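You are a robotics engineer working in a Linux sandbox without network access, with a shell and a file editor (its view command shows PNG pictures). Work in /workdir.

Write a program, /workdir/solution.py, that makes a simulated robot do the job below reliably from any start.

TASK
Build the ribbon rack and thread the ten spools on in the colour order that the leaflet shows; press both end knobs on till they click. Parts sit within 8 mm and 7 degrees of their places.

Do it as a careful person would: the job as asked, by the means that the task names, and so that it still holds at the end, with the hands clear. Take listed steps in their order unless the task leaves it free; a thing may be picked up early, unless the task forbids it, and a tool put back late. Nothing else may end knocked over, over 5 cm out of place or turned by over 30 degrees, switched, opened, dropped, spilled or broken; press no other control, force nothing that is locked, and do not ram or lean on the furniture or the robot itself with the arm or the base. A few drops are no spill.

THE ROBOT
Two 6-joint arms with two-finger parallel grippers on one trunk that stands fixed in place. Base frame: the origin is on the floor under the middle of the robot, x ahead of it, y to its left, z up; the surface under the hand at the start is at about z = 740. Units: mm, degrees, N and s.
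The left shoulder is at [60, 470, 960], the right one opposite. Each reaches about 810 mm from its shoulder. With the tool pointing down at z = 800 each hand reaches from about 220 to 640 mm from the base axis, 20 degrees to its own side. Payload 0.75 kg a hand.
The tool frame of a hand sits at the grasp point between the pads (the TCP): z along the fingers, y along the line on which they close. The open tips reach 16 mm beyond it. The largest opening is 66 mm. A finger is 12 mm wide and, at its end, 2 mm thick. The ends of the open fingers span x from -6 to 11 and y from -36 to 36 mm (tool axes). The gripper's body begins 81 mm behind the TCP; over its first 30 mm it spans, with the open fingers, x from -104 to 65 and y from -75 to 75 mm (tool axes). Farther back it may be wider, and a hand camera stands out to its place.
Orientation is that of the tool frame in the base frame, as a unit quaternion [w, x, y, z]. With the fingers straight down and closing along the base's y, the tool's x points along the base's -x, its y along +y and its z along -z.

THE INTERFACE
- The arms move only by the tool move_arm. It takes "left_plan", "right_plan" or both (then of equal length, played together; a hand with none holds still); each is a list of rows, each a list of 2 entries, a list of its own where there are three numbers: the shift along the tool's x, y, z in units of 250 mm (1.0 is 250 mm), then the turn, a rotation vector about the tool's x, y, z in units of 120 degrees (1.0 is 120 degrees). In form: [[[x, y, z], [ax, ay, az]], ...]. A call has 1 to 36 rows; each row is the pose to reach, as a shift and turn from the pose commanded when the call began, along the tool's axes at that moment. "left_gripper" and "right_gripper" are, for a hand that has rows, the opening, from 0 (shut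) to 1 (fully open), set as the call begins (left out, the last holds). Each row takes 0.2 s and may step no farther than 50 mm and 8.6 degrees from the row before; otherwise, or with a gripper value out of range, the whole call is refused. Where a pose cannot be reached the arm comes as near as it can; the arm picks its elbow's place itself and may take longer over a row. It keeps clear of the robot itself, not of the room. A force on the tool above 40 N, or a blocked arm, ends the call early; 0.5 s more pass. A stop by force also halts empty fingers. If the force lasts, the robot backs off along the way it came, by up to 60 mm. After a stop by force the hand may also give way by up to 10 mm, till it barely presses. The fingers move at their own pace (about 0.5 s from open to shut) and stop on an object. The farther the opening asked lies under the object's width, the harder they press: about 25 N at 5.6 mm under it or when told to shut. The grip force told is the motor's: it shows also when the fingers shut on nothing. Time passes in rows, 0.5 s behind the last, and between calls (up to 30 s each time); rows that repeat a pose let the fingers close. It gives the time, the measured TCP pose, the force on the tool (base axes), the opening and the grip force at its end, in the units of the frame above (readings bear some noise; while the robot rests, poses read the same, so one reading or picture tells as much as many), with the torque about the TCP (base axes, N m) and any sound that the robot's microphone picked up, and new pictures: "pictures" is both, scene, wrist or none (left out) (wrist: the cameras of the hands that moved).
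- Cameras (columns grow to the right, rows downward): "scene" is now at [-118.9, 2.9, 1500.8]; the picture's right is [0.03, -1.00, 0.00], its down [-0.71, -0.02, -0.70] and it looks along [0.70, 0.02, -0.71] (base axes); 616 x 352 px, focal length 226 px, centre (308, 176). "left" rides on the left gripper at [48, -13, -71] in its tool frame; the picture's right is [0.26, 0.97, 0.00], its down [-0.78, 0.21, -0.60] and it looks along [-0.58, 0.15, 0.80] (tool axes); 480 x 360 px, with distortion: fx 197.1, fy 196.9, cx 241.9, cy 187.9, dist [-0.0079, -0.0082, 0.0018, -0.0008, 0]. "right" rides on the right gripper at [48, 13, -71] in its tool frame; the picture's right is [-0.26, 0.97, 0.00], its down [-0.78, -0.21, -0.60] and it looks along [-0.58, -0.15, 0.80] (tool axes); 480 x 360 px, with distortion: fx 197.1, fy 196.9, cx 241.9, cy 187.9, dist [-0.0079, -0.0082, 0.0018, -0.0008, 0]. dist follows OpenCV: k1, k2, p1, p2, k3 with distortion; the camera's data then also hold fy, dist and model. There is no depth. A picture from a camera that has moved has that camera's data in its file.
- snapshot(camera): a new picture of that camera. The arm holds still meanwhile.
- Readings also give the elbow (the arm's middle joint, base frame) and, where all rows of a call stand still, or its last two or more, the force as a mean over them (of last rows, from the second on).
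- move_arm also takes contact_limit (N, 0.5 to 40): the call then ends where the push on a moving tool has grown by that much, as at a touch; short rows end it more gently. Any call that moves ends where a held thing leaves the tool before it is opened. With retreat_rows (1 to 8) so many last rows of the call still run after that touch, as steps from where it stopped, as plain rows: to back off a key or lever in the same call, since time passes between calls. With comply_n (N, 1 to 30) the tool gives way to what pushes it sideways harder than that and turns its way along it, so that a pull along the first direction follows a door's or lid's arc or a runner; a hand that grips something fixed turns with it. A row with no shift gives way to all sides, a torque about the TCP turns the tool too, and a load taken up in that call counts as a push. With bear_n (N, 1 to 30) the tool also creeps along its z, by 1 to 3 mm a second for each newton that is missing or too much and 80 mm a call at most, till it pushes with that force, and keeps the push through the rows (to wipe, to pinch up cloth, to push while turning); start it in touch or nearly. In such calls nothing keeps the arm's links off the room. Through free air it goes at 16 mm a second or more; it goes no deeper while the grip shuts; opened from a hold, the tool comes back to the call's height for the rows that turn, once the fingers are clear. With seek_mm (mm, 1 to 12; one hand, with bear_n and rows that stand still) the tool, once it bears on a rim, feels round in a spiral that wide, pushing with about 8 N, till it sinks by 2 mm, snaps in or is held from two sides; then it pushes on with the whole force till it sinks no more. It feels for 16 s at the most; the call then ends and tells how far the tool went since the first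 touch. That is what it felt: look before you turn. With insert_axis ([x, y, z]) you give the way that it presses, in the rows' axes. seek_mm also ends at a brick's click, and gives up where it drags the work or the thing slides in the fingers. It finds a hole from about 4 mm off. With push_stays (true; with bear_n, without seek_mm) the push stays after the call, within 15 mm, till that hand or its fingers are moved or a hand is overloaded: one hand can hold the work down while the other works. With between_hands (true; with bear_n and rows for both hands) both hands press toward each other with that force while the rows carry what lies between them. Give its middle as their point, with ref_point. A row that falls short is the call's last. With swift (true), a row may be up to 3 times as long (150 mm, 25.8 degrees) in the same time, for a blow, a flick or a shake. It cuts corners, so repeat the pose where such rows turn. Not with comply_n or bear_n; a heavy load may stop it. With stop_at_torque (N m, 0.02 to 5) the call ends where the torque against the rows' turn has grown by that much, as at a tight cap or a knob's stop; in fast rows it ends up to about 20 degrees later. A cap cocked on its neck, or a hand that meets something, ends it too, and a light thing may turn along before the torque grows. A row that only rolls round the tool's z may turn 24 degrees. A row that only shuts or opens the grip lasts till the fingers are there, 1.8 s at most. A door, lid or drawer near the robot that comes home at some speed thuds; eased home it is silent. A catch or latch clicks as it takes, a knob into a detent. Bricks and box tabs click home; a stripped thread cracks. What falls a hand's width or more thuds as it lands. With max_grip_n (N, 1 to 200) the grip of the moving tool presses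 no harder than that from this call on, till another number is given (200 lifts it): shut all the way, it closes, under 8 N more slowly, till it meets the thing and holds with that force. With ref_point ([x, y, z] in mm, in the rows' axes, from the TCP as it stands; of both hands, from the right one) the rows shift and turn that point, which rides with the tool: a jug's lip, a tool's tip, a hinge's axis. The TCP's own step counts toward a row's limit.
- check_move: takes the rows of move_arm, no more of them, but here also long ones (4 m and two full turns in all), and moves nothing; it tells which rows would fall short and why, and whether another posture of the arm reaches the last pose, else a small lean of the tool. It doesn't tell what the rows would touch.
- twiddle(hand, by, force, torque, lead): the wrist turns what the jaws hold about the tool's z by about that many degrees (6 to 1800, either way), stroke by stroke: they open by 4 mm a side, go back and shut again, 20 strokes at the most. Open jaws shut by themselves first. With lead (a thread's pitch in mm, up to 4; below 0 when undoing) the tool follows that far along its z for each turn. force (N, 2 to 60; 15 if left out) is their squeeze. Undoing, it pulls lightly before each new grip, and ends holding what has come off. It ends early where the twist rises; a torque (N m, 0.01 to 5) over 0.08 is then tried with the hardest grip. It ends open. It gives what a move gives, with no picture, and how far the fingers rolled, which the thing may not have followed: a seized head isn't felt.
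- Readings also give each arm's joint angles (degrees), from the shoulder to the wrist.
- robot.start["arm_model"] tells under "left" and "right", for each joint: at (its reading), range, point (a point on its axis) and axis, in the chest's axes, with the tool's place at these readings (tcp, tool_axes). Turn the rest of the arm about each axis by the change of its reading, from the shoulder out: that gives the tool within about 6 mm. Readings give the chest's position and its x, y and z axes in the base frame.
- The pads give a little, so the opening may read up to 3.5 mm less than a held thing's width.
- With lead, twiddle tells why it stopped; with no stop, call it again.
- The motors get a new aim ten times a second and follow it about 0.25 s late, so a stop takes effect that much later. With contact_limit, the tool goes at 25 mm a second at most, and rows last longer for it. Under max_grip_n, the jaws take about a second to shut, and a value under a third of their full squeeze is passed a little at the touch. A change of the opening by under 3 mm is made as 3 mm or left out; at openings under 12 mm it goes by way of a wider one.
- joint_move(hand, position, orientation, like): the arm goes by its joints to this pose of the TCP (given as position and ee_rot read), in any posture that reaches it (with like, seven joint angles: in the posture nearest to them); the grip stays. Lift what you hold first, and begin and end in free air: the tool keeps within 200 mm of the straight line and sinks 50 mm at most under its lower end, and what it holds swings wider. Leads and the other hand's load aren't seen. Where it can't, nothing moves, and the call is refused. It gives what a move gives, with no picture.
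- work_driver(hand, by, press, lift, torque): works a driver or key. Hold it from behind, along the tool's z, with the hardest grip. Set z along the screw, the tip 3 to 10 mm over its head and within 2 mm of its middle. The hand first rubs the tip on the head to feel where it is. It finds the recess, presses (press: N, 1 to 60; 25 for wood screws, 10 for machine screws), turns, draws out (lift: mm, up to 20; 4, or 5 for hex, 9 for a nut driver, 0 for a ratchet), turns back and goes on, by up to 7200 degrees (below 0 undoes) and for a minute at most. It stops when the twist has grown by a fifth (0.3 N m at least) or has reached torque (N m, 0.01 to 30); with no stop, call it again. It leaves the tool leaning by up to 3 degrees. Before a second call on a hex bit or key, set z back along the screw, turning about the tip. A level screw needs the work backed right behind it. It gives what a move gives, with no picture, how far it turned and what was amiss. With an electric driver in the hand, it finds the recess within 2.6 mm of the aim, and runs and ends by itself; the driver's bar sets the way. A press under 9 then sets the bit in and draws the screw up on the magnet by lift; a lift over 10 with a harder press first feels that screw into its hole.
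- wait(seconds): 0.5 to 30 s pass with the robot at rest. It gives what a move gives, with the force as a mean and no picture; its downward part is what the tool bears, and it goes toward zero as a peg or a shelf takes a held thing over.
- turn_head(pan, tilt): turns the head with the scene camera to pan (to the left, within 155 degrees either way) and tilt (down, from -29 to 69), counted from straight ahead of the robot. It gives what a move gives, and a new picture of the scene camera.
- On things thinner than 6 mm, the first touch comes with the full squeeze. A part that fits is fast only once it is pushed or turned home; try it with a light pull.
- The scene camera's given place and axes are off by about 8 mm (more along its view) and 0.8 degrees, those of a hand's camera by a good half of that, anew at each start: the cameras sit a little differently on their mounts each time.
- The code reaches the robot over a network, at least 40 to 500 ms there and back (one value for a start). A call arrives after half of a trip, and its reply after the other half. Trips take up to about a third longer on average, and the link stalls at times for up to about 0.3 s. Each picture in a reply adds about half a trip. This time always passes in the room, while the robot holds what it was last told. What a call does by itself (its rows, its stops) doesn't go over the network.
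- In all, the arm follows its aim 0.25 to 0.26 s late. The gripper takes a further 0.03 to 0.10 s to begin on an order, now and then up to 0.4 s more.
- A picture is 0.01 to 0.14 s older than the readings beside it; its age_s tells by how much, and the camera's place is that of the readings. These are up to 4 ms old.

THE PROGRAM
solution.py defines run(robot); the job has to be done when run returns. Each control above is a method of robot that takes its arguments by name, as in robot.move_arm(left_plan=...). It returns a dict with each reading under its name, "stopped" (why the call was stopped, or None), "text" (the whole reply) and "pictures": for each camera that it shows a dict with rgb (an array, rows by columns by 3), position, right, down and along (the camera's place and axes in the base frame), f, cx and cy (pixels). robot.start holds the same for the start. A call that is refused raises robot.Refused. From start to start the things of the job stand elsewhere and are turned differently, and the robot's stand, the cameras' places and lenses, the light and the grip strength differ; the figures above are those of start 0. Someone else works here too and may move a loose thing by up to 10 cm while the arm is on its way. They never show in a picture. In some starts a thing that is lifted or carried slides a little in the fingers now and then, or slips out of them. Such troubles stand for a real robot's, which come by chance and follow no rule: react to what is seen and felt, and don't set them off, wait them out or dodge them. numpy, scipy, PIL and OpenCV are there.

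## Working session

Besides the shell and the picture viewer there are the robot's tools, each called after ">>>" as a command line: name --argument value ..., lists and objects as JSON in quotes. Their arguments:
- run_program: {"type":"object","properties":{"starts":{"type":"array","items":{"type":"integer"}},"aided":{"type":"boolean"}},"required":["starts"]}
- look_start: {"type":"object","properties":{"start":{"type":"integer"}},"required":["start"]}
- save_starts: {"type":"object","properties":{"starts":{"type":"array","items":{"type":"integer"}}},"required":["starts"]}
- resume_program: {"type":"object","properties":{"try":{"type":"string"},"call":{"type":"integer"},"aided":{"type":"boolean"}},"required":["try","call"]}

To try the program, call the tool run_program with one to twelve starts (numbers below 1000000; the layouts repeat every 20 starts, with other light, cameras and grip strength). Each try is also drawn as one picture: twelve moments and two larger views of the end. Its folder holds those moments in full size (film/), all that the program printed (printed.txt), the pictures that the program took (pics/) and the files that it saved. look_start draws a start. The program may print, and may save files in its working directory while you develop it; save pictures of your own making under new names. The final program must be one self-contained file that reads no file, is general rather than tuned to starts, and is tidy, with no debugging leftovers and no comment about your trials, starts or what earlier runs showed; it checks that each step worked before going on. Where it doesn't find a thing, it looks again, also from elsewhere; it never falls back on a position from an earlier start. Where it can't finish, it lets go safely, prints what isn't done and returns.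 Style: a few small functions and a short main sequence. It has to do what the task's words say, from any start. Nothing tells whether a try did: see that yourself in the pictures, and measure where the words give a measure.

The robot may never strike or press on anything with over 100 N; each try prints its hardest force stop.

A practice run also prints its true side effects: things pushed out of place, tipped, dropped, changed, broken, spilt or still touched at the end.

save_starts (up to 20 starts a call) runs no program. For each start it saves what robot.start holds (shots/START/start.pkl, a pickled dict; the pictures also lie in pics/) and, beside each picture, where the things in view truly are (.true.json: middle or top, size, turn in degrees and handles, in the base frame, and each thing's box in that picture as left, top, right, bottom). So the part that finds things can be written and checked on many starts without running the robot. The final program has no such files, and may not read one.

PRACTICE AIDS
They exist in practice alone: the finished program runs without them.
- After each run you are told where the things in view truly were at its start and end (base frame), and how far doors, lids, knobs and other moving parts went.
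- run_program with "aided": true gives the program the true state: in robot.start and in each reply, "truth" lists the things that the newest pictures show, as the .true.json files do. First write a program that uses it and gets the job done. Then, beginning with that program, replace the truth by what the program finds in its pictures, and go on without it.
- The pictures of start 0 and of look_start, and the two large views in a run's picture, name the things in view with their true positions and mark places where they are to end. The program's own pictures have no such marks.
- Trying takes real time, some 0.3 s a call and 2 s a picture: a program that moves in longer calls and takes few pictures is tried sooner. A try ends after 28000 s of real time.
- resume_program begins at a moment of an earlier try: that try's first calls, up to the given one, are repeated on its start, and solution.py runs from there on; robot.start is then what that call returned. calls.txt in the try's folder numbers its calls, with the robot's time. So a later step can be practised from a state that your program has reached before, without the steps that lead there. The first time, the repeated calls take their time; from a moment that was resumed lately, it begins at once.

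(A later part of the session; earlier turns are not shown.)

```bash
cd /workdir && cat src/h_fitting.py src/z_main.py
```

```text
# ---------------------------------------------------------------- leading parts in

def sideways(way):
    """Unit vectors across a way: a zero one first, then up, down and to both sides."""
    up = unit(np.cross(way, X)) * np.sign(np.cross(way, X) @ (0, .1, 1))
    return np.array([0 * up, up, -up, np.cross(way, up), np.cross(up, way)])


class Seat:
    """A part's place on another one and the straight way into it. `lead` is the part's leading point,
    which meets the way's mouth `depth` mm before the place and may be `play` mm off to go in.
    A part with wide holes may take one of several `leans` on its way."""

    def __init__(self, part, parent, place, way, lead, depth, play, leans=(0,)):
        self.part, self.parent, self.local = part, parent, pose(place)
        self.way, self.lead, self.depth, self.play = way, lead * way, depth, play
        self.stances = np.concatenate([turned(X, lean) @ part.symmetries for lean in leans])

    def pose(self, short=0.):
        return self.parent.pose @ self.local @ pose(-short * self.way)

    def goals(self, end=0):
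        """The part's stances before the mouth and `end` mm short of the place."""
        return [self.pose(short) @ self.stances for short in (self.depth + 20, end)]

    def stance(self):
        """The stance that the part is nearest to."""
        return self.stances[np.trace(inv(self.pose() @ self.stances) @ self.part.pose, axis1=1, axis2=2).argmax()]

    def error(self):
        """How far the part's leading point is short of its place and to the side of its way, and the part's tilt."""
        T = inv(self.pose()) @ self.part.pose @ inv(self.stance())
        shift = (T @ (*self.lead, 1))[:3] - self.lead
        return -shift @ self.way, norm(np.cross(shift, self.way)), angle(T[:3, :3] @ self.way, self.way)

    def direction(self):
        return self.pose()[:3, :3] @ self.way

    def mouth(self):
        return (self.pose(self.depth) @ (*self.lead, 1))[:3]


def advance(arm, seat, end, shift=0 * X, look=False):
    """Moves the held part along its way until it is `end` mm short of its seat. Tells whether it got there."""
    start, stance = seat.error()[0], seat.stance()
    shorts = np.linspace(start, end, int(abs(start - end) / 4) + 2)[1:]
    path = arm.angles_for(np.array([tool_for(arm, pose(shift) @ seat.pose(short) @ stance) for short in shorts]))
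    arm.follow(path, min(start, end) > seat.depth, look=look)
    return seat.error()[0] < end + 4


def feel(arm, seat):
    """Slides the held part around on the rim that it has met, ever wider. Returns the shift at which it sank in."""
    rim, across = seat.error()[0], sideways(seat.direction())[1::2]
    for k in range(14):
        shift = seat.play * (.35 + k / 12) * np.array([np.cos(1.25 * k), np.sin(1.25 * k)]) @ across
        advance(arm, seat, rim - 6, shift)
        if seat.error()[0] < rim - 3.3:
            return shift


def creep(arm, seat, end):
    """Moves the held part past the mouth of its way in short steps. Tells whether it got in."""
    shift, start = 0 * X, seat.depth + 5
    for short in np.linspace(start, end, round((start - end) / max(seat.play, 2.7)) + 1):
        if short < seat.error()[0] and not advance(arm, seat, short, shift):
            shift = feel(arm, seat)
            if shift is None:
                return False
    return True


def enter(bench, seat, end):
    """Brings a part to the mouth of its way and leads it in, by an arm that can take it on until it is
    `end` mm short of its seat. After a miss it backs off and aims anew. Returns the arm."""
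    arm, lead_in = bring(bench, seat.part, seat.goals(end)), min(12, .6 * seat.depth)
    for _ in range(3):
        for clear in (13, 8):
            advance(arm, seat, seat.depth + clear, look=True)
            watch(bench, arm)
        entered = creep(arm, seat, seat.depth - lead_in)
        bench.touched()
        if entered:
            bench.belief.loosen(seat.part, SLIP / 4, axes=arm.tool.pose)
            watch(bench, arm)
            if seat.error()[0] < seat.depth - lead_in / 2:
                return arm
        advance(arm, seat, seat.depth + 25, look=True)
        bench.look(arm)
        witness(bench, arm)
    raise Failure(f"the {seat.part.name} does not go in")


def feed(arm, start, stroke, mouth, step=11):
    """Moves the tool from a pose by a stroke, in short steps. Where it catches, it backs off and tries
    again, tilted a little about the mouth of the way. Returns how much of the stroke is left."""
    way, distance = unit(stroke), norm(stroke)
    done = (arm.tool.pose - start)[:3, 3] @ way
    for side in np.vstack([1.2 * sideways(way), 2.6 * sideways(way)[1:]]):
        tilt = pose(mouth, np.cross(side, way)) @ pose(-mouth)
        gain = stride = 0
        while done < distance - 2.5 and gain >= stride / 2:
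            stride = min(step, distance - done)
            arm.follow(arm.line(tilt @ pose((done + stride) * way) @ start, 4), free=False)
            gain = (arm.tool.pose - start)[:3, 3] @ way - done
            done += gain
        if done > distance - 4:
            break
        done -= 3
        arm.follow(arm.line(pose(done * way) @ start, 2), free=False)
    return distance - done


def insert(bench, arm, seat, end):
    """Leads the held part on along its way until it is `end` mm short of its seat."""
    short = seat.error()[0]
    feed(arm, tool_for(arm, seat.pose(short) @ seat.stance()), (short - end) * seat.direction(), seat.mouth())
    bench.touched()


def withdraw(bench, arm, seat, reason):
    """Takes the held part out of its way again."""
    bench.belief.loosen(seat.part, SLIP, axes=arm.tool.pose)
    advance(arm, seat, seat.depth + 20, look=True)
    bench.look(arm)
    raise Failure(f"the {seat.part.name} {reason}")


def deposit(bench, arm, seat):
    """Eases off, and notes that the held part now rests in its way."""
    arm.relax()
    T = seat.pose(seat.error()[0])
    bench.belief.attach(seat.part, seat.parent)
    bench.belief.put(seat.part, T, spread(1, 1))


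def borne(arm, slack):
    """Lowers the held part and tells whether it came to rest on something, within some slack."""
    start = arm.tool.pose
    arm.follow(arm.line(pose(-(slack + 10) * Z) @ start, 3), free=False)
    sunk = start[2, 3] - arm.tool.pose[2, 3]
    arm.follow(arm.line(pose(-slack / 2 * Z) @ start, 3), free=False)
    return sunk < slack + 6.5


# ---------------------------------------------------------------- pushing

@functools.cache
def pokes():
    """Tool poses in which the shut fingertips touch the origin from the side of +y, and their costs."""
    turns = np.array(list(itertools.product(range(0, 360, 10), (0, 15, 30, 40, 50, 60), range(0, 360, 30))))
    poses = turned(Y, turns[:, 0]) @ turned(X, 90 + turns[:, 1]) @ turned(Z, turns[:, 2])
    tips = np.array(list(itertools.product(FINGER[0][1], (-2, 2), [TIP])))
    weights = np.exp(-placed(poses, tips)[..., 1])
    return poses @ pose(-weights @ tips / weights.sum(1, keepdims=True)), (turns[:, 1] / 60) ** 2


def poke_for(bench, arm, rod):
    """The tool's pose on a rod in which the shut fingertips best push its head home."""
    poses, cost = pokes()
    poses = pose(HEAD_LENGTH * Y) @ poses
    cost = cost + leaning_cost(rod.pose @ poses)
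    for out, hover, opening in ((0, 0, 0), (-rod.sticking_out(), 0, 0), (15, 0, 0), (15, 45, OPEN)):
        good = np.isfinite(cost)
        tools = rod.pose @ pose(out * Y) @ poses[good] @ back(hover)
        cost[good] += bench.cost(arm, tools, opening, [arm.other.tool] + [rod] * (not hover))
    return poses[best(cost)]


@functools.cache
def clamps():
    """Tool poses in which the fingers hold a knob whose end is at the origin and faces +y, and their costs."""
    turns = np.array(list(itertools.product(range(0, 360, 5), range(0, 61, 5), (90, 270), (0, 3, 6))))
    poses = turned(Y, turns[:, 0]) @ turned(X, 90 + turns[:, 1]) @ turned(Z, turns[:, 2])
    shallow = turns[:, 3:]
    return pose((shallow / 2 - 9) * Y) @ poses @ back(TIP - 7 + shallow), (turns[:, 1] / 60) ** 2 + turns[:, 3] / 6


@contextlib.contextmanager
def clamped(bench, arm, part, end):
    """Holds a knob, or a rod by its head, for a while. `end` is the pose of its outer face on the part."""
    holds, cost = clamps()
    tools, hover = part.pose @ end @ holds, 40
    stations = (tools, KNOB_WIDTH + SPARE), (tools @ back(hover), OPEN)
    cost = cost + leaning_cost(tools)
    few = np.argsort(cost + sum(strain(arm.angles_for(T)) for T, _ in stations))[:600]
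    cost = cost[few] + sum(bench.cost(arm, T[few], opening, [arm.other.tool]) for T, opening in stations)
    hold = end @ holds[few[best(cost)]]
    inspect(bench, arm, part, hold @ back(hover))
    shut_on(bench, arm, part, hold, KNOB_WIDTH)
    try:
        yield
    finally:
        arm.relax()
        let_go(bench, arm, hover)
        bench.look(arm)


def squeeze(bench, way):
    """Both hands push toward each other in short, ever firmer pushes, until there is a click."""
    stands = {bench.left: (-way, bench.left.angles), bench.right: (way, bench.right.angles)}

    def push(*forces):
        together({arm: [arm.leaning(force * way, arm.tool.pose[:3, 3], angles) for force in forces]
                  for arm, (way, angles) in stands.items()})

    for peak in (11, 16, 21, 26, 32, 32):
        push(*np.minimum((5, 14, 23, 32, 32, 23, 14, 5), peak))
        if bench.left.clicked:
            break
    push(2, 0)


# ---------------------------------------------------------------- the steps of the leaflet

def fit_upright(bench):
    seat = Seat(bench.upright, bench.base, SLOT_FLOOR * Z, -Z, 0, BASE_TOP - SLOT_FLOOR, 2)
    arm = enter(bench, seat, 0)
    insert(bench, arm, seat, 0)
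    arm.press(6 * seat.direction(), bench.upright.middle())
    if seat.error()[0] > 4:
        withdraw(bench, arm, seat, "jams in the slot")
    deposit(bench, arm, seat)
    let_go(bench, arm)
    bench.confirm(bench.upright)
    if seat.error()[0] > 3 or seat.error()[2] > 3.5:
        raise Failure("the upright is not down in its slot")


def hang(bench, rod, out, doubt, front=-np.inf):
    """Notes that a rod has slid, with its spools, until its head is about `out` mm from the upright.
    Something may have pushed the spools back as far as `front`, counted along the rod from its tip."""
    way, rod.parent = max(out, 0) - rod.sticking_out(), rod.hole
    bench.belief.put(rod, rod.hole.pose @ pose((UPRIGHT_HALF + max(out, 0)) * Y), spread((.01, doubt, .01), .001))
    bench.belief.loosen(rod.hole, spread(0, (.15, 0, .2)))
    front += rod.local[1, 3] - ROD_LENGTH
    for k, spool in reversed(list(enumerate(spool for spool in rod.spools if spool.parent is rod.hole))):
        limit = -UPRIGHT_HALF - (k + .5) * SPOOL_WIDTH
        y = min(max(spool.local[1, 3] + way, front + SPOOL_WIDTH / 2), limit)
        slide = 1.5 + min(doubt, limit - y) / 2
        bench.belief.put(spool, rod.hole.pose @ pose((0, y, -SPOOL_PLAY)), spread((.3, slide, .2), (2, .1, 2)))
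        front = y + SPOOL_WIDTH / 2


def push_home(bench, rod):
    """Pushes a rod in until its head meets the upright. The rods slide freely, so this is done more than once."""
    arm = bench.left
    if arm.held:
        hand_over(bench, arm, [])
    bench.park(arm.other)
    bench.belief.loosen(rod, spread(3 * Y, 0))
    poke = poke_for(bench, arm, rod)
    near, clear = pose(4 * Y) @ poke, pose(15 * Y) @ poke
    inspect(bench, arm, rod, clear @ back(45))
    if rod.sticking_out() > 1:
        arm.send([arm.command] * 2, opening=0)
        bench.slide(arm, rod.pose @ clear)
        bench.slide(arm, rod.pose @ near, 4)
        arm.settle(2)
        start = rod.pose @ near
        hang(bench, rod, 0, 0)
        left = feed(arm, start, (rod.pose @ poke - start)[:3, 3], rod.along(-60))
        arm.press(-3 * rod.pose[:3, 1], rod.along(HEAD_LENGTH))
        arm.relax()
        hang(bench, rod, left - 2, 1.5)
        bench.touched()
        arm.follow(arm.line(rod.pose @ clear, 5), free=False)
        bench.slide(arm, rod.pose @ clear @ back(45))
        arm.send([arm.command] * 2, opening=OPEN, look=True)
        bench.look(arm)
    if rod.sticking_out() > 3:
        raise Failure(f"the {rod.name} does not go all the way in")


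def fit_rod(bench, rod):
    if not rod.rides_on(bench.upright):
        seat = Seat(rod, bench.upright, rod.hole.local[:3, 3] + UPRIGHT_HALF * Y, -Y, ROD_LENGTH, ROD_LENGTH, 2.7)
        arm = enter(bench, seat, 72)
        insert(bench, arm, seat, 72)
        if seat.error()[0] > ROD_LENGTH - 25:
            withdraw(bench, arm, seat, "catches in its hole")
        deposit(bench, arm, seat)
        let_go(bench, arm)
        bench.confirm(rod)
    push_home(bench, rod)


def threaded_depth(bench, arm, seat, rods):
    """Looks at some rods, since one that was missed has been pushed back.
    Returns how far the held part is on the rod that it is on the least."""
    for rod in rods:
        hang(bench, rod, rod.sticking_out() + 4, 7, seat.depth - seat.error()[0] - 4)
    if arm is bench.right:
        bench.view(bench.left, np.mean([rod.along(HEAD_LENGTH + 3) for rod in rods], axis=0), 200, [], 35)
        bench.park(bench.left)
    bench.look(arm)
    lead = seat.part.pose @ inv(seat.stance()) @ (*seat.lead, 1)
    return min((inv(rod.pose) @ lead)[1] + ROD_LENGTH for rod in rods)


def thread(bench, seat, rods, slack, least=None):
    """Threads a part on the ends of rods and feels that they bear it. Where a `least` depth is given,
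    that is checked in a picture too. Returns the arm, which is yet to let go."""
    arm, deep = enter(bench, seat, 0), min(seat.depth, 18)
    for depth in (deep, deep - 6):  # drawing back leaves behind a rod that was only pushed along
        advance(arm, seat, seat.depth - depth)
    if borne(arm, slack):
        insert(bench, arm, seat, 0)
        if threaded_depth(bench, arm, seat, rods) > least if least else seat.depth - seat.error()[0] > 20:
            deposit(bench, arm, seat)
            return arm
    for rod in rods:
        hang(bench, rod, max(rod.sticking_out(), deep / 2), deep / 2)
    withdraw(bench, arm, seat, "missed the rod")


def fit_spool(bench, rod, spool):
    if spool.parent is not rod.hole:
        if rod.sticking_out() > 5:
            push_home(bench, rod)
        half = SPOOL_WIDTH / 2
        deep, shallow = (Seat(spool, rod, (depth - half - ROD_LENGTH) * Y, Y, half, depth, 5) for depth in (40, 28))
        easy = any(placing_costs(bench, arm, spool, deep.goals()).min() < 2 for arm in bench.arms)
        arm = thread(bench, deep if easy else shallow, [rod], SPOOL_PLAY)
        bench.belief.attach(spool, rod.hole)
        hang(bench, rod, rod.sticking_out() + .7, 2)
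        let_go(bench, arm)
    bench.confirm(spool)


def fit_tie(bench):
    if bench.tie.parent is not bench.upright:
        for rod in bench.rods:
            push_home(bench, rod)
        tips = placed(inv(bench.upright.pose), [rod.along(-ROD_LENGTH) for rod in bench.rods]).mean(0)
        depth = KNOB_BORE + 2 * TIE_HALF + 1
        seat = Seat(bench.tie, bench.upright, tips + (depth - TIE_HALF) * Y, Y, TIE_HALF, depth, 3.5, (0, -6, 6, -12, 12))
        arm = thread(bench, seat, bench.rods, 1.8, 11)
        bench.belief.put(bench.tie, pose(-1.8 * Z) @ bench.tie.pose, spread(1, 1.5))
        let_go(bench, arm)
    bench.confirm(bench.tie)


def fit_knob(bench, rod):
    knob, depth = rod.knob, KNOB_BORE + 1
    if knob.parent is not rod:
        push_home(bench, rod)
        seat = Seat(knob, rod, (depth - KNOB_HALF - ROD_LENGTH) * Y, Y, KNOB_HALF, depth, 3.5)
        bench.left.clicked = bench.right.clicked = False
        arm = thread(bench, seat, [rod], 1.5, 7)
        bench.belief.put(knob, pose(-Z) @ seat.pose(max(seat.error()[0], 2)), spread(1, 2))
        let_go(bench, arm)
    bench.confirm(knob)
    if not bench.left.clicked:
        press_knob(bench, rod, knob)
    if not bench.left.clicked:
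        raise Failure(f"the {knob.name} did not click")
    push_home(bench, rod)


def press_knob(bench, rod, knob):
    """Holds the knob with one hand and the rod's head with the other, and presses them together."""
    bench.park(bench.left)
    with clamped(bench, bench.right, knob, pose(-KNOB_HALF * Y, 180 * Z)):
        hang(bench, rod, rod.sticking_out(), 2)
        with clamped(bench, bench.left, rod, pose(HEAD_LENGTH * Y)):
            squeeze(bench, rod.pose[:3, 1])
            hang(bench, rod, 2, 2)
            bench.belief.loosen(knob, spread(1, 2))
            bench.touched()


# ---------------------------------------------------------------- the job

TROUBLES = Failure, ArithmeticError, LookupError, ValueError


def survey(bench):
    """Finds the kit and calibrates both arms on it."""
    for arm in bench.arms:
        arm.synchronise()
        arm.follow(arm.glide([PARKED]))
    bench.find_kit()
    for arm, spots in ((bench.right, [(-90, -200), (-20, -270), (-100, -230)]),
                       (bench.left, [(-60, -20), (-90, 130), (30, 140), (-20, 170)])):
        bench.park(arm.other)
        bench.pictures, lines = [], []
        for spot in spots:
            fit = bench.view(arm, bench.at(*spot, 10), 310, lines, room=90)
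        if bench.kit not in fit.present:
            raise Failure("the kit is not to be seen")


def look_over(bench):
    """Looks at the rack from two sides and makes sure of each part that does not show as it should."""
    middle, lines = (bench.base.pose @ (0, -60, 70, 1))[:3], []
    arm = bench.nearer(middle)
    bench.park(arm.other)
    fits = [bench.view(arm, middle, 260, lines, room=50) for _ in range(2)]
    for part in bench.parts:
        seen, missed = (any(part in parts for parts in sets) for sets in zip(*[(f.present, f.absent) for f in fits]))
        if part.rides_on(bench.base) and missed and not seen:
            bench.confirm(part)


def finish(bench):
    for rod in bench.rods:
        push_home(bench, rod)
    look_over(bench)


def recover(bench, afresh):
    """After a failure: notes what has left the fingers, and takes both hands out of the way.
    To start afresh, a held part is laid down."""
    for arm in bench.arms:
        if arm.dropped:
            bench.belief.attach(arm.dropped, bench.kit)
            bench.lose(arm.dropped)
            arm.dropped = None
        arm.relax()
        bench.back_off(arm)
        if arm.held and afresh:
            put_down(bench, arm)
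    bench.touched()


def leaflet(bench):
    """The steps in their order: each one's name, its function and that function's arguments."""
    far, near = bench.rods
    steps = [("kit found", survey), ("upright", fit_upright)] + [(rod.name, fit_rod, rod) for rod in bench.rods]
    steps += [(rod.spools[k].name, fit_spool, rod, rod.spools[k]) for k in range(len(far.spools)) for rod in (near, far)]
    steps += [("tie bar", fit_tie)] + [(rod.knob.name, fit_knob, rod) for rod in bench.rods]
    return steps + [("last check", finish)]


def still_open(bench):
    return [step for step in leaflet(bench) if step[0] not in bench.done]


def attempt(bench, failures):
    """Does the first step that is open, after finding whatever has gone astray."""
    if failures:
        recover(bench, afresh=failures % 2 == 0)
    if "kit found" in bench.done:
        for part in bench.parts:
            if not part.shapes:
                bench.find(part)
        if failures % 2:
            look_over(bench)
    name, step, *arguments = still_open(bench)[0]
    step(bench, *arguments)
    bench.done.add(name)


def clear_hands(bench):
    for _ in range(3):
        try:
            recover(bench, afresh=True)
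            for arm in bench.arms:
                bench.park(arm)
            return
        except TROUBLES as trouble:
            print(f"The hands are not clear yet: {trouble}.")


def run(robot):
    bench, in_a_row, in_all = Bench(robot), 0, 0
    while still_open(bench) and in_a_row < 8 and in_all < 30:
        try:
            attempt(bench, in_a_row)
            in_a_row = 0
        except TROUBLES as trouble:
            print(f"Trouble: {trouble}.")
            in_a_row, in_all = in_a_row + 1, in_all + 1
    clear_hands(bench)
    left = ", ".join(step[0] for step in still_open(bench))
    print(f"Not done: {left}." if left else "The rack is built.")
```

```bash
cd /workdir && ls runs && cat t64.py && python t64.py 047 && python t64.py 037 && cat devtools.py full.py
```

```text
002_start1
003_start0
004_start0
005_start0
006_start0
007_start0
007_start20
008_start0
008_start20
009_start0
009_start15
010_start0
011_start0
012_start0
013_start0
014_start0
015_start0
016_start0
017_start0
018_start0
019_start0
020_start0
021_start0
022_start0
023_start0
024_start0
025_start0
026_start0
027_start0
028_start0
029_start0
030_start0
031_start0
031_start8
032_start0
033_start0
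033_start1
033_start17
033_start19
033_start5
033_start9
035_start0
035_start15
035_start17
035_start19
035_start5
035_start9
036_start1005
036_start1009
036_start1015
036_start1017
037_start1005
037_start1009
037_start1015
037_start1017
038_start1017
039_start1017
040_start1017
041_start1017
042_start1017
043_start1017
044_start1017
045_start1017
046_start1017
047_start2005
047_start2006
047_start2009
047_start2014
import re, glob, sys, numpy as np
np.set_printoptions(suppress=True, precision=1, linewidth=200)
rows = []
for f in sorted(glob.glob('runs/0[34][7]_*/log.txt') + [g for a in sys.argv[1:] for g in glob.glob(f'runs/{a}*/log.txt')]):
    step = None; seq = None; side = ''
    for line in open(f):
        if line.startswith('#####'): step = line.split()[1]
        m = re.match(r'   \[\d+\] ([lr]) n', line)
        if m: side = m[1]
        m = re.match(r'  advance to (-?\d+): at (\S+) \[\s*(\S+)\s+(\S+?)\s*\]', line)
        if m:
            to, at, a, b = map(float, m.groups())
            if to == 13: seq = dict(run=f[5:18], step=step, steps=[], feel=0, side=side, done=False); rows.append(seq)
            if seq and not seq['done']: seq['steps'].append((to, at, a, b, 'BLOCKED' in line))
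        if line.startswith('== feel') and seq: seq['feel'] += 1; seq['done'] = True
for kind in ('fit_upright', 'fit_rod', 'fit_spool', 'fit_tie', 'fit_knob'):
    R = [r for r in rows if r['step'] == kind]
    pre = np.array([[s for s in r['steps'] if s[0] > 0 and s[0] < 14][-1][2:4] for r in R])
    e = lambda r, k: np.array([s[2:4] for s in r['steps'] if s[0] <= 13][k])
    print(kind, len(R), 'feels', sum(r['feel'] > 0 for r in R), 'rms by step', *[np.sqrt(np.mean([e(r, k) ** 2 for r in R], 0)) for k in range(4)], 'mean last', pre.mean(0))
    if kind in ('fit_rod', 'fit_knob'):
        for r in R: print('   ', r['run'], r['side'], 'FEEL' if r['feel'] else '    ', *[f'{s[1]:.0f}:({s[2]:.1f},{s[3]:.1f})' for s in r['steps'][2:6]])
fit_upright 16 feels 8 rms by step [2.1 2.1] [1.4 2.1] [1. 1.] [1.1 1. ] mean last [-0.2  0.2]
fit_rod 36 feels 22 rms by step [1.3 1.5] [0.9 1.1] [0.8 1. ] [1. 1.] mean last [ 0.1 -0.3]
    037_start1005 l      6:(-0.8,1.2) 3:(-0.7,-2.9) 0:(-1.4,-2.0) -4:(0.3,0.1)
    037_start1005 l      5:(-1.1,-0.6) 2:(0.7,-0.3) -0:(-0.5,-0.1) -3:(0.7,0.1)
    037_start1009 l      5:(1.2,-0.0) 3:(0.7,-1.1) 1:(-0.8,-0.5) -1:(-0.2,-0.7)
    037_start1009 l      5:(-1.2,0.1) 2:(-1.0,-0.8) -1:(0.1,0.0) -2:(1.1,-0.5)
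    037_start1015 l      6:(0.5,-1.1) 2:(-0.3,-0.7) 0:(-0.7,-0.3) -2:(0.8,-0.1)
    037_start1015 l      6:(0.3,0.6) 3:(-1.5,0.1) -1:(-0.9,-0.7) -3:(0.3,0.0)
    037_start1017 l      6:(-0.1,0.4) 2:(-1.1,-0.1) -1:(-1.1,-0.9) -2:(-1.0,-1.3)
    037_start1017 l      4:(-0.4,-0.6) 2:(0.3,-0.1) -0:(0.2,0.4) -2:(-0.7,0.5)
    047_start2005 l      6:(-0.5,-1.0) 2:(-0.7,0.1) -0:(-0.2,1.0) -2:(0.7,-0.6)
    047_start2005 l FEEL 5:(-1.3,-1.7) 3:(-0.2,0.4) -0:(1.5,0.7) -1:(1.0,-0.5)
    047_start2005 l FEEL 5:(0.6,-0.2) 2:(0.7,0.2) 1:(1.0,0.1) 1:(1.3,-0.4)
    047_start2005 l FEEL 5:(-0.7,0.1) 3:(0.3,0.1) 0:(0.6,0.2) 1:(0.6,-0.5)
    047_start2005 l FEEL 5:(0.1,0.2) 3:(1.4,0.9) 3:(0.6,0.8) 3:(1.1,-0.6)
    047_start2005 l FEEL 6:(0.1,-0.9) 2:(-1.3,-1.2) 2:(-0.8,-0.3) 2:(-0.4,-0.1)
    047_start2005 l      6:(-0.5,-1.0) 2:(-0.7,0.1) -0:(-0.2,1.0) -2:(0.7,-0.6)
    047_start2005 l FEEL 5:(-1.3,-1.7) 3:(-0.2,0.4) -0:(1.5,0.7) -1:(1.0,-0.5)
    047_start2005 l FEEL 5:(0.6,-0.2) 2:(0.7,0.2) 1:(1.0,0.1) 1:(1.3,-0.4)
    047_start2005 l FEEL 5:(-0.7,0.1) 3:(0.3,0.1) 0:(0.6,0.2) 1:(0.6,-0.5)
    047_start2005 l FEEL 5:(0.1,0.2) 3:(1.4,0.9) 3:(0.6,0.8) 3:(1.1,-0.6)
    047_start2005 l FEEL 6:(0.1,-0.9) 2:(-1.3,-1.2) 2:(-0.8,-0.3) 2:(-0.4,-0.1)
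    047_start2006 l FEEL 4:(1.1,2.0) 3:(0.5,-0.6) 0:(-1.9,-3.8) -2:(1.6,-0.1)
    047_start2006 l      5:(0.5,0.2) 3:(-0.8,-0.8) -0:(-0.9,-1.1) -2:(0.2,-1.3)
    047_start2006 l FEEL 4:(1.1,2.0) 3:(0.5,-0.6) 0:(-1.9,-3.8) -2:(1.6,-0.1)
    047_start2006 l      5:(0.5,0.2) 3:(-0.8,-0.8) -0:(-0.9,-1.1) -2:(0.2,-1.3)
    047_start2009 l FEEL 4:(-0.9,-1.2) 2:(1.4,-1.3) -0:(0.5,-0.7) -0:(0.8,-0.6)
    047_start2009 l FEEL 5:(-0.7,-0.1) 2:(-1.2,-0.9) -0:(0.5,-0.6) -0:(1.5,-1.2)
    047_start2009 l FEEL 5:(-0.4,-1.3) 2:(1.0,1.8) 2:(0.5,-0.5) 2:(1.0,-1.7)
    047_start2009 l FEEL 4:(-0.9,-1.2) 2:(1.4,-1.3) -0:(0.5,-0.7) -0:(0.8,-0.6)
    047_start2009 l FEEL 5:(-0.7,-0.1) 2:(-1.2,-0.9) -0:(0.5,-0.6) -0:(1.5,-1.2)
    047_start2009 l FEEL 5:(-0.4,-1.3) 2:(1.0,1.8) 2:(0.5,-0.5) 2:(1.0,-1.7)
    047_start2014 l FEEL 6:(-1.3,-2.2) 4:(0.1,-1.1) 2:(0.6,-0.8) -1:(1.0,-1.2)
    047_start2014 l FEEL 5:(-0.1,-0.7) 3:(0.8,0.3) -0:(1.1,0.3) -1:(1.5,0.8)
    047_start2014 l      6:(0.3,-0.7) 4:(1.9,-1.0) 0:(1.5,0.2) 0:(1.7,0.2)
    047_start2014 l FEEL 6:(-1.3,-2.2) 4:(0.1,-1.1) 2:(0.6,-0.8) -1:(1.0,-1.2)
    047_start2014 l FEEL 5:(-0.1,-0.7) 3:(0.8,0.3) -0:(1.1,0.3) -1:(1.5,0.8)
    047_start2014 l      6:(0.3,-0.7) 4:(1.9,-1.0) 0:(1.5,0.2) 0:(1.7,0.2)
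fit_spool 120 feels 0 rms by step [1.  1.8] [0.8 1.1] [0.7 1. ] [0.7 0.7] mean last [-0.2 -0.5]
fit_tie 12 feels 1 rms by step [1.6 2.1] [1.  1.1] [0.8 0.8] [0.9 0.7] mean last [-0.5 -0.2]
fit_knob 37 feels 25 rms by step [2.7 2.1] [1.6 2.7] [1.1 1.5] [1.3 1.5] mean last [ 0.4 -0.2]
    037_start1005 l      4:(0.2,-1.1) 2:(-0.3,-0.6) -2:(-1.2,-0.3) -6:(-0.3,-0.5)
    037_start1005 l      4:(-1.2,-0.7) 2:(0.1,-0.9) -1:(-0.6,-0.5) -3:(-1.5,-0.2)
    037_start1009 r FEEL 6:(0.1,0.1) 2:(-1.8,-0.7) -2:(0.3,0.2) -2:(1.5,-1.1)
    037_start1009 l      5:(0.7,0.8) -0:(2.3,1.6) -2:(-0.3,1.7) -2:(-1.9,3.2)
    037_start1015 l FEEL 5:(-0.2,-0.3) 0:(0.8,-0.4) -2:(-0.8,-0.1) -2:(-1.1,0.0)
    037_start1015 l      4:(0.1,-0.1) 1:(-0.1,0.1) -2:(-0.4,-0.0) -4:(-0.6,-0.2)
    037_start1017 r      4:(-0.2,1.2) 2:(0.5,0.5) -1:(0.4,-1.3) -4:(-0.3,-0.4)
    037_start1017 l FEEL 3:(2.2,1.2) 1:(1.9,1.8) 0:(-0.1,2.9) -1:(-1.4,4.7)
    037_start1017 r      5:(-0.2,0.2) 2:(0.4,0.9) -0:(0.4,0.4) -2:(0.9,-1.4)
    047_start2005 l FEEL 5:(-0.7,-1.6) 1:(-0.0,-0.4) -1:(-0.8,-1.0) -2:(-1.4,0.1)
    047_start2005 l      4:(1.2,0.8) 1:(0.5,0.6) -2:(-1.4,0.4) -4:(-2.7,0.2)
    047_start2005 l FEEL 5:(-0.7,-1.6) 1:(-0.0,-0.4) -1:(-0.8,-1.0) -2:(-1.4,0.1)
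    047_start2005 l      4:(1.2,0.8) 1:(0.5,0.6) -2:(-1.4,0.4) -4:(-2.7,0.2)
    047_start2006 l FEEL 4:(-0.1,-0.6) 1:(-0.3,-0.8) -1:(-0.9,-0.4) -2:(-1.7,0.2)
    047_start2006 l FEEL 5:(2.0,-1.3) 0:(2.5,0.4) -1:(1.3,1.3) -2:(0.4,1.9)
    047_start2006 l FEEL 8:(3.0,4.7) 4:(0.5,3.5) -1:(2.3,3.2) -3:(0.7,3.2)
    047_start2006 r FEEL 6:(-0.1,-0.7) 5:(3.4,-2.3) 0:(0.7,-0.8) -0:(2.8,-1.8)
    047_start2006 r FEEL 6:(1.5,0.4) 2:(0.5,-1.3) 1:(2.7,-2.1) -1:(6.2,-0.8)
    047_start2006 r FEEL 6:(0.7,-0.2) 2:(1.1,-0.2) 0:(1.7,-1.6) -1:(3.1,-1.4)
    047_start2006 r FEEL 6:(-0.8,-0.7) 2:(-1.7,0.4) -1:(1.3,-0.3) -1:(3.3,-2.3)
    047_start2006 l FEEL 4:(-0.1,-0.6) 1:(-0.3,-0.8) -1:(-0.9,-0.4) -2:(-1.7,0.2)
    047_start2006 l FEEL 5:(2.0,-1.3) 0:(2.5,0.4) -1:(1.3,1.3) -2:(0.4,1.9)
    047_start2006 l FEEL 8:(3.0,4.7) 4:(0.5,3.5) -1:(2.3,3.2) -3:(0.7,3.2)
    047_start2006 r FEEL 6:(-0.1,-0.7) 5:(3.4,-2.3) 0:(0.7,-0.8) -0:(2.8,-1.8)
    047_start2006 r FEEL 6:(1.5,0.4) 2:(0.5,-1.3) 1:(2.7,-2.1) -1:(6.2,-0.8)
    047_start2006 r FEEL 6:(0.7,-0.2) 2:(1.1,-0.2) 0:(1.7,-1.6) -1:(3.1,-1.4)
    047_start2006 r FEEL 6:(-0.8,-0.7) 2:(-1.7,0.4) -1:(1.3,-0.3) -1:(3.3,-2.3)
    047_start2009 r      5:(0.1,-1.3) 3:(0.0,-0.6) -1:(0.1,0.1) -5:(-0.5,-0.8)
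    047_start2009 l FEEL 5:(-0.6,-1.5) 1:(-0.1,-0.4) -1:(-0.7,-1.1) -2:(-1.5,-1.2)
    047_start2009 r      5:(0.1,-1.3) 3:(0.0,-0.6) -1:(0.1,0.1) -5:(-0.5,-0.8)
    047_start2009 l FEEL 5:(-0.6,-1.5) 1:(-0.1,-0.4) -1:(-0.7,-1.1) -2:(-1.5,-1.2)
    047_start2014 r FEEL 4:(0.1,-2.2) 3:(-1.3,-4.0) -1:(2.9,1.9) -1:(4.7,0.9)
    047_start2014 r FEEL 4:(0.3,-1.5) 2:(0.1,-0.2) 0:(-0.3,-2.3) -1:(0.5,-0.5)
    047_start2014 l      5:(-0.1,1.1) 2:(-0.2,0.4) -1:(-0.5,0.1) -3:(-1.2,-0.5)
    047_start2014 r FEEL 4:(0.1,-2.2) 3:(-1.3,-4.0) -1:(2.9,1.9) -1:(4.7,0.9)
    047_start2014 r FEEL 4:(0.3,-1.5) 2:(0.1,-0.2) 0:(-0.3,-2.3) -1:(0.5,-0.5)
    047_start2014 l      5:(-0.1,1.1) 2:(-0.2,0.4) -1:(-0.5,0.1) -3:(-1.2,-0.5)
fit_upright 14 feels 4 rms by step [2.  1.8] [1.4 1.8] [1.  1.2] [1.1 1. ] mean last [-0.5  0.7]
fit_rod 30 feels 11 rms by step [1.4 1.5] [0.8 1.2] [0.8 0.9] [0.9 1.1] mean last [-0.1 -0.5]
    037_start1005 l      6:(-0.8,1.2) 3:(-0.7,-2.9) 0:(-1.4,-2.0) -4:(0.3,0.1)
    037_start1005 l      5:(-1.1,-0.6) 2:(0.7,-0.3) -0:(-0.5,-0.1) -3:(0.7,0.1)
    037_start1005 l      6:(-0.8,1.2) 3:(-0.7,-2.9) 0:(-1.4,-2.0) -4:(0.3,0.1)
    037_start1005 l      5:(-1.1,-0.6) 2:(0.7,-0.3) -0:(-0.5,-0.1) -3:(0.7,0.1)
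    037_start1009 l      5:(1.2,-0.0) 3:(0.7,-1.1) 1:(-0.8,-0.5) -1:(-0.2,-0.7)
    037_start1009 l      5:(-1.2,0.1) 2:(-1.0,-0.8) -1:(0.1,0.0) -2:(1.1,-0.5)
    037_start1009 l      5:(1.2,-0.0) 3:(0.7,-1.1) 1:(-0.8,-0.5) -1:(-0.2,-0.7)
    037_start1009 l      5:(-1.2,0.1) 2:(-1.0,-0.8) -1:(0.1,0.0) -2:(1.1,-0.5)
    037_start1015 l      6:(0.5,-1.1) 2:(-0.3,-0.7) 0:(-0.7,-0.3) -2:(0.8,-0.1)
    037_start1015 l      6:(0.3,0.6) 3:(-1.5,0.1) -1:(-0.9,-0.7) -3:(0.3,0.0)
    037_start1015 l      6:(0.5,-1.1) 2:(-0.3,-0.7) 0:(-0.7,-0.3) -2:(0.8,-0.1)
    037_start1015 l      6:(0.3,0.6) 3:(-1.5,0.1) -1:(-0.9,-0.7) -3:(0.3,0.0)
    037_start1017 l      6:(-0.1,0.4) 2:(-1.1,-0.1) -1:(-1.1,-0.9) -2:(-1.0,-1.3)
    037_start1017 l      4:(-0.4,-0.6) 2:(0.3,-0.1) -0:(0.2,0.4) -2:(-0.7,0.5)
    037_start1017 l      6:(-0.1,0.4) 2:(-1.1,-0.1) -1:(-1.1,-0.9) -2:(-1.0,-1.3)
    037_start1017 l      4:(-0.4,-0.6) 2:(0.3,-0.1) -0:(0.2,0.4) -2:(-0.7,0.5)
    047_start2005 l      6:(-0.5,-1.0) 2:(-0.7,0.1) -0:(-0.2,1.0) -2:(0.7,-0.6)
    047_start2005 l FEEL 5:(-1.3,-1.7) 3:(-0.2,0.4) -0:(1.5,0.7) -1:(1.0,-0.5)
    047_start2005 l FEEL 5:(0.6,-0.2) 2:(0.7,0.2) 1:(1.0,0.1) 1:(1.3,-0.4)
    047_start2005 l FEEL 5:(-0.7,0.1) 3:(0.3,0.1) 0:(0.6,0.2) 1:(0.6,-0.5)
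    047_start2005 l FEEL 5:(0.1,0.2) 3:(1.4,0.9) 3:(0.6,0.8) 3:(1.1,-0.6)
    047_start2005 l FEEL 6:(0.1,-0.9) 2:(-1.3,-1.2) 2:(-0.8,-0.3) 2:(-0.4,-0.1)
    047_start2006 l FEEL 4:(1.1,2.0) 3:(0.5,-0.6) 0:(-1.9,-3.8) -2:(1.6,-0.1)
    047_start2006 l      5:(0.5,0.2) 3:(-0.8,-0.8) -0:(-0.9,-1.1) -2:(0.2,-1.3)
    047_start2009 l FEEL 4:(-0.9,-1.2) 2:(1.4,-1.3) -0:(0.5,-0.7) -0:(0.8,-0.6)
    047_start2009 l FEEL 5:(-0.7,-0.1) 2:(-1.2,-0.9) -0:(0.5,-0.6) -0:(1.5,-1.2)
    047_start2009 l FEEL 5:(-0.4,-1.3) 2:(1.0,1.8) 2:(0.5,-0.5) 2:(1.0,-1.7)
    047_start2014 l FEEL 6:(-1.3,-2.2) 4:(0.1,-1.1) 2:(0.6,-0.8) -1:(1.0,-1.2)
    047_start2014 l FEEL 5:(-0.1,-0.7) 3:(0.8,0.3) -0:(1.1,0.3) -1:(1.5,0.8)
    047_start2014 l      6:(0.3,-0.7) 4:(1.9,-1.0) 0:(1.5,0.2) 0:(1.7,0.2)
fit_spool 120 feels 0 rms by step [1.  1.8] [0.8 1.2] [0.7 1.1] [0.7 0.7] mean last [-0.3 -0.5]
fit_tie 12 feels 2 rms by step [1.6 2.1] [1.2 1.3] [0.7 0.9] [0.7 0.6] mean last [-0.2 -0.2]
fit_knob 32 feels 17 rms by step [2.3 2. ] [1.5 2.2] [1.  1.3] [1.3 1.3] mean last [ 0.4 -0. ]
    037_start1005 l      4:(0.2,-1.1) 2:(-0.3,-0.6) -2:(-1.2,-0.3) -6:(-0.3,-0.5)
    037_start1005 l      4:(-1.2,-0.7) 2:(0.1,-0.9) -1:(-0.6,-0.5) -3:(-1.5,-0.2)
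    037_start1005 l      4:(0.2,-1.1) 2:(-0.3,-0.6) -2:(-1.2,-0.3) -6:(-0.3,-0.5)
    037_start1005 l      4:(-1.2,-0.7) 2:(0.1,-0.9) -1:(-0.6,-0.5) -3:(-1.5,-0.2)
    037_start1009 r FEEL 6:(0.1,0.1) 2:(-1.8,-0.7) -2:(0.3,0.2) -2:(1.5,-1.1)
    037_start1009 l      5:(0.7,0.8) -0:(2.3,1.6) -2:(-0.3,1.7) -2:(-1.9,3.2)
    037_start1009 r FEEL 6:(0.1,0.1) 2:(-1.8,-0.7) -2:(0.3,0.2) -2:(1.5,-1.1)
    037_start1009 l      5:(0.7,0.8) -0:(2.3,1.6) -2:(-0.3,1.7) -2:(-1.9,3.2)
    037_start1015 l FEEL 5:(-0.2,-0.3) 0:(0.8,-0.4) -2:(-0.8,-0.1) -2:(-1.1,0.0)
    037_start1015 l      4:(0.1,-0.1) 1:(-0.1,0.1) -2:(-0.4,-0.0) -4:(-0.6,-0.2)
    037_start1015 l FEEL 5:(-0.2,-0.3) 0:(0.8,-0.4) -2:(-0.8,-0.1) -2:(-1.1,0.0)
    037_start1015 l      4:(0.1,-0.1) 1:(-0.1,0.1) -2:(-0.4,-0.0) -4:(-0.6,-0.2)
    037_start1017 r      4:(-0.2,1.2) 2:(0.5,0.5) -1:(0.4,-1.3) -4:(-0.3,-0.4)
    037_start1017 l FEEL 3:(2.2,1.2) 1:(1.9,1.8) 0:(-0.1,2.9) -1:(-1.4,4.7)
    037_start1017 r      5:(-0.2,0.2) 2:(0.4,0.9) -0:(0.4,0.4) -2:(0.9,-1.4)
    037_start1017 r      4:(-0.2,1.2) 2:(0.5,0.5) -1:(0.4,-1.3) -4:(-0.3,-0.4)
    037_start1017 l FEEL 3:(2.2,1.2) 1:(1.9,1.8) 0:(-0.1,2.9) -1:(-1.4,4.7)
    037_start1017 r      5:(-0.2,0.2) 2:(0.4,0.9) -0:(0.4,0.4) -2:(0.9,-1.4)
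    047_start2005 l FEEL 5:(-0.7,-1.6) 1:(-0.0,-0.4) -1:(-0.8,-1.0) -2:(-1.4,0.1)
    047_start2005 l      4:(1.2,0.8) 1:(0.5,0.6) -2:(-1.4,0.4) -4:(-2.7,0.2)
    047_start2006 l FEEL 4:(-0.1,-0.6) 1:(-0.3,-0.8) -1:(-0.9,-0.4) -2:(-1.7,0.2)
    047_start2006 l FEEL 5:(2.0,-1.3) 0:(2.5,0.4) -1:(1.3,1.3) -2:(0.4,1.9)
    047_start2006 l FEEL 8:(3.0,4.7) 4:(0.5,3.5) -1:(2.3,3.2) -3:(0.7,3.2)
    047_start2006 r FEEL 6:(-0.1,-0.7) 5:(3.4,-2.3) 0:(0.7,-0.8) -0:(2.8,-1.8)
    047_start2006 r FEEL 6:(1.5,0.4) 2:(0.5,-1.3) 1:(2.7,-2.1) -1:(6.2,-0.8)
    047_start2006 r FEEL 6:(0.7,-0.2) 2:(1.1,-0.2) 0:(1.7,-1.6) -1:(3.1,-1.4)
    047_start2006 r FEEL 6:(-0.8,-0.7) 2:(-1.7,0.4) -1:(1.3,-0.3) -1:(3.3,-2.3)
    047_start2009 r      5:(0.1,-1.3) 3:(0.0,-0.6) -1:(0.1,0.1) -5:(-0.5,-0.8)
    047_start2009 l FEEL 5:(-0.6,-1.5) 1:(-0.1,-0.4) -1:(-0.7,-1.1) -2:(-1.5,-1.2)
    047_start2014 r FEEL 4:(0.1,-2.2) 3:(-1.3,-4.0) -1:(2.9,1.9) -1:(4.7,0.9)
    047_start2014 r FEEL 4:(0.3,-1.5) 2:(0.1,-0.2) 0:(-0.3,-2.3) -1:(0.5,-0.5)
    047_start2014 l      5:(-0.1,1.1) 2:(-0.2,0.4) -1:(-0.5,0.1) -3:(-1.2,-0.5)
"""Development helpers: recording, overlays, replay, checkpoints."""
import sys, os, pickle, time, glob, traceback, copy
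import numpy as np, cv2
np.set_printoptions(suppress=True, precision=2, linewidth=200)
import re
STD = re.compile(r'^(time|left_|right_|chest|head pan|left joints allow|right joints allow)')
def notes(r): return ' | '.join(l for l in r.get('text', '').split('\n') if not STD.match(l) and not l.startswith('stops so far'))
def pack(r):
    r = dict(r); r['pictures'] = {k: dict(p, rgb=cv2.imencode('.png', p['rgb'])[1]) for k, p in r.get('pictures', {}).items()}
    return r
def unpack(r):
    r = dict(r); r['pictures'] = {k: dict(p, rgb=cv2.imdecode(p['rgb'], 1)) for k, p in r.get('pictures', {}).items()}
    return r
class Recorder:
    def __init__(s, robot, first=0):
        s.robot, s.start, s.Refused, s.calls = robot, robot.start, robot.Refused, first
        s.file = open('replies.pkl', 'wb'); pickle.dump(('start', {}, pack(robot.start)), s.file); s.reply = robot.start
    def __getattr__(s, name):
        f = getattr(s.robot, name)
        def call(**kw):
            try: r = f(**kw)
            except s.Refused as e:
                print('REFUSED', name, e); raise
            s.calls += 1; s.reply = r
            pickle.dump((name, kw, pack(r)), s.file); s.file.flush()
            if name != 'snapshot' and (notes(r) or r.get('stopped')): log(f'  [{s.calls}] {name}', {k: v for k, v in kw.items() if 'plan' not in k}, r.get('stopped'), '::', notes(r)[:400])
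            return r
        return call
def records(folder):
    f = open(folder + '/replies.pkl', 'rb'); out = []
    while True:
        try: out.append(pickle.load(f))
        except Exception: return out
def overlay(m, fit, name, s=2):
    p = fit.picture
    im = cv2.resize(p.rgb.astype(np.uint8)[..., ::-1], None, fx=s, fy=s, interpolation=cv2.INTER_CUBIC)
    try:
        e = m.Edges(p, fit.belief.bodies(), list(fit.agreement)); e.match(np.full(len(e.owner), 2.))
        good = (e.weights > 0) & (np.linalg.norm(e.found - e.pixels, axis=1) < e.tolerance)
        for u, g in zip(e.pixels, good):
            cv2.circle(im, tuple(np.round(((u + .5) * s - .5) * 16).astype(int)), 14, (0, 255, 0) if g else (0, 0, 255), -1, cv2.LINE_AA, 4)
    except Exception as ex: print('overlay', ex)
    if 'head' not in p.camera.name: im = cv2.rotate(im, cv2.ROTATE_180)
    cv2.imwrite(name, im, [cv2.IMWRITE_JPEG_QUALITY, 88])
def brief(fit):
    return ' '.join(f'{b.name.split()[0]}:{n}/{a:.2f}/{fit.colour.get(b, -1):.2f}{"" if b in fit.present else "!" if b in fit.absent else "?"}' for b, (n, a) in fit.agreement.items() if b in fit.absent or b.name == 'kit' or b in FOCUS or 'hand' in getattr(b.parent, 'name', ''))
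FOCUS = []

def instrument(m, rec):
    """Logs looks, failures and lags of a run."""
    os.makedirs('ov', exist_ok=True); os.makedirs('ck', exist_ok=True); lags = []
    observe = m.Bench.observe
    def obs(self, shot, camera):
        t = time.time(); fit = observe(self, shot, camera)
        log(f'[{rec.calls}] {camera.name} {time.time()-t:.1f}s', brief(fit)); overlay(m, fit, f'ov/{rec.calls:03d}.jpg')
        for arm in self.arms:
            if arm.held: log('    held', arm.held.local[:3, 3].round(1), arm.held.local[:3, 1].round(3) * 57.3, 'base', m.gap(self.base.local, np.eye(4))[[0,1,5]].round(1), 'upr', m.gap(self.upright.local, np.eye(4))[[1,3]].round(1))
        return fit
    m.Bench.observe = obs
    follow = m.Arm.follow
    def fol(self, path, *a, **kw):
        before = self.angles; ok = follow(self, path, *a, **kw)
        lags.append((self.side, before, self.aim, self.command, self.angles, self.direction.copy(), self.moved.copy(), ok, len(path)))
        log(f'   [{rec.calls}] {self.side[0]} n{len(path)} miss', (self.pose_at(self.angles)[:3, 3] - self.pose_at(self.aim)[:3, 3]).round(1), 'q', self.angles.round(), 'F', self.force, 'open', self.opening)
        return ok
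    m.Arm.follow = fol
    pick = m.pick
    def pk(bench, part, *a, **k):
        FOCUS[:] = [part]; log('== pick', part.name); return pick(bench, part, *a, **k)
    m.pick = pk
    advance = m.advance
    def adv(arm, seat, end, *a, **k):
        r = advance(arm, seat, end, *a, **k)
        T = np.linalg.inv(seat.pose()) @ seat.part.pose @ np.linalg.inv(seat.stance())
        log(f'  advance to {end - seat.depth:.0f}: at {seat.error()[0] - seat.depth:.1f}', np.delete((T @ (*seat.lead, 1))[:3] - seat.lead, abs(seat.way).argmax()).round(1), 'tilt', m.gap(T, np.eye(4))[3:].round(1), 'F', arm.force, '' if r else 'BLOCKED')
        return r
    m.advance = adv
    def wrap(owner, name, before=None, after=None):
        f = getattr(owner, name)
        def g(*a, **k):
            n, t = rec.calls, time.time()
            if before: before(*a, **k)
            try: r = f(*a, **k)
            except Exception as e:
                if not isinstance(e, m.Failure) and not getattr(e, 'told', 0): traceback.print_exc(file=sys.stdout)
                if not getattr(e, 'told', 0): e.told = 1; log(f'!! [{rec.calls}] FAILURE in {name}: {e} @', [x.name for x in traceback.extract_tb(e.__traceback__) if x.name not in ('g', 'fol', 'adv', 'ch', 'pk')])
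                raise
            if after: log(f'  [{n}-{rec.calls}] {name}', after(r, *a, **k))
            return r
        setattr(owner, name, g)
    def focus(part, text): FOCUS[:] = [part]; log(text, part.name)
    wrap(m, 'feed', after=lambda r, arm, start, stroke, *a: f'{np.linalg.norm(stroke):.0f}: left {r:.1f}')
    wrap(m, 'borne', after=lambda r, arm, slack: r)
    wrap(m, 'squeeze', after=lambda r, bench, way: bench.left.clicked)
    wrap(m, 'shut_on', after=lambda r, bench, arm, part, *a: (arm.side, part.name, arm.opening, arm.tool.pose[:3, 2]))
    wrap(m, 'hand_over', lambda bench, giver, goals: log('== hand over', giver.held.name), lambda r, *a: r.side)
    wrap(m, 'put_down', lambda bench, arm: log('== put down', arm.held.name))
    wrap(m, 'push_home', lambda bench, rod: focus(rod, '== push home'), lambda r, bench, rod: round(rod.sticking_out(), 1))
    wrap(m.Bench, 'find', lambda bench, part: focus(part, '== find'), lambda r, bench, part: m.gap(part.pose, bench.kit.pose))
    wrap(m.Bench, 'locate', after=lambda r, bench, part, *a: (m.gap(r[0], bench.kit.pose), round(r[1], 2)))
    wrap(m.Bench, 'confirm', lambda bench, part: FOCUS.__setitem__(slice(None), [part]), lambda r, bench, part: (part.name, r, m.gap(part.local, np.eye(4))))
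    wrap(m, 'recover', lambda bench, afresh: log('== recover', afresh)); wrap(m, 'witness', lambda bench, arm: log('== witness')); wrap(m, 'feel', lambda arm, seat: log('== feel'), lambda r, *a: r)
    wrap(m, 'threaded_depth', after=lambda r, bench, arm, seat, rods: (round(r, 1), [round(rod.sticking_out(), 1) for rod in rods], [round(bench.belief.cov[bench.belief.span(rod), bench.belief.span(rod)][1, 1] ** .5, 1) for rod in rods]))
    wrap(m, 'look_over', lambda bench: log('== look over')); wrap(m, 'attempt')
    together = m.together
    def tog(commands):
        r = together(commands); log(f'  [{rec.calls}] together', *[f'F {a.force} at {(a.tool.pose - a.pose_at(a.aim))[:3, 3].round(1)}' for a in commands]); return r
    m.together = tog
    for name in [n for n in dir(m) if n.startswith('fit_') or n in ('survey', 'finish', 'press_knob')]:
        def before(bench, *a, name=name):
            checkpoint(bench, f'step{rec.calls:03d}'); log('#####', name, *[getattr(x, 'name', x) for x in a], 'time', rec.reply['time'])
        wrap(m, name, before)
    choose = m.choose
    def ch(bench, part, *a, **k):
        t = time.time(); r = choose(bench, part, *a, **k); log(f'  choose {time.time() - t:.1f}s', r[0].side, 'tool z', (part.pose @ r[1])[:3, 2], 'x', (part.pose @ r[1])[:3, 0], 'at', r[1][:3, 3]); return r
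    m.choose = ch
def log(*a):
    with open('log.txt', 'a') as f: print(*a, file=f)
def checkpoint(bench, name, **extra):
    rec = bench.robot; pics = bench.pictures
    for o in [bench] + bench.arms: o.robot = None
    bench.pictures = []
    pickle.dump((rec.calls, bench, extra), open(f'{name}.pkl' if '/' in name else f'ck_{name}.pkl', 'wb'))
    bench.pictures = pics
    for o in [bench] + bench.arms: o.robot = rec
    if '/' not in name: log('## checkpoint', name, 'call', rec.calls)
def restore(path, rec=None):
    calls, bench, extra = pickle.load(open('/workdir/runs/' + path, 'rb'))
    if rec: rec.calls = calls
    for o in [bench] + bench.arms: o.robot = rec
    bench.arms[1].other, bench.arms[0].other = bench.arms
    return bench
def refresh(m, bench):
    """Gives the parts of an old checkpoint their present models."""
    import types
    start = pickle.load(open('/workdir/shots/0/start.pkl', 'rb')); new = m.Bench(types.SimpleNamespace(start=start))
    for old, part in zip([bench.kit] + bench.parts, [new.kit] + new.parts):
        for key in ('corners', 'skin', 'model', 'symmetries', 'rests', 'grips', 'widths', 'costs'): setattr(old, key, getattr(part, key))
        if old.shapes: old.shapes = part.shapes or part.model
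    bench.room.shapes = m.room_shapes()
    for arm in bench.arms: arm.tool.shapes = m.hand_shapes(round(arm.opening))
    return bench
def resume(m, robot, path):
    """Runs the main loop from a checkpoint."""
    rec = Recorder(robot); bench = refresh(m, restore(path, rec)); instrument(m, rec)
    m.Bench.__init__ = lambda self, robot: setattr(self, '__dict__', vars(bench))
    for arm in bench.arms: arm.shot = None
    return rec, bench
def looks(m, run):
    """Yields (call, bench after the look, picture) of a run."""
    folder = glob.glob('/workdir/runs/' + run + '*')[0]; R = records(folder); cks = sorted(glob.glob(folder + '/ck/*.pkl'))
    calls = [int(os.path.basename(c)[:-4]) for c in cks]
    with_pictures = [k for k, r in enumerate(R) if k and r[2]['pictures']]
    first = calls[0] - with_pictures[0]
    for call, ck in zip(calls, cks):
        bench = restore(ck.split('/runs/')[1]); r = unpack(R[call - first][2])
        for arm in bench.arms:
            if arm.side in r['pictures']: yield call, bench, m.Picture(r['pictures'][arm.side], arm.camera)
import sys; sys.path.insert(0, '/workdir')
from devtools import *
import main as m
def run(robot):
    rec = Recorder(robot); instrument(m, rec)
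    m.run(rec)
    log('END', rec.calls, rec.reply['time'])
```

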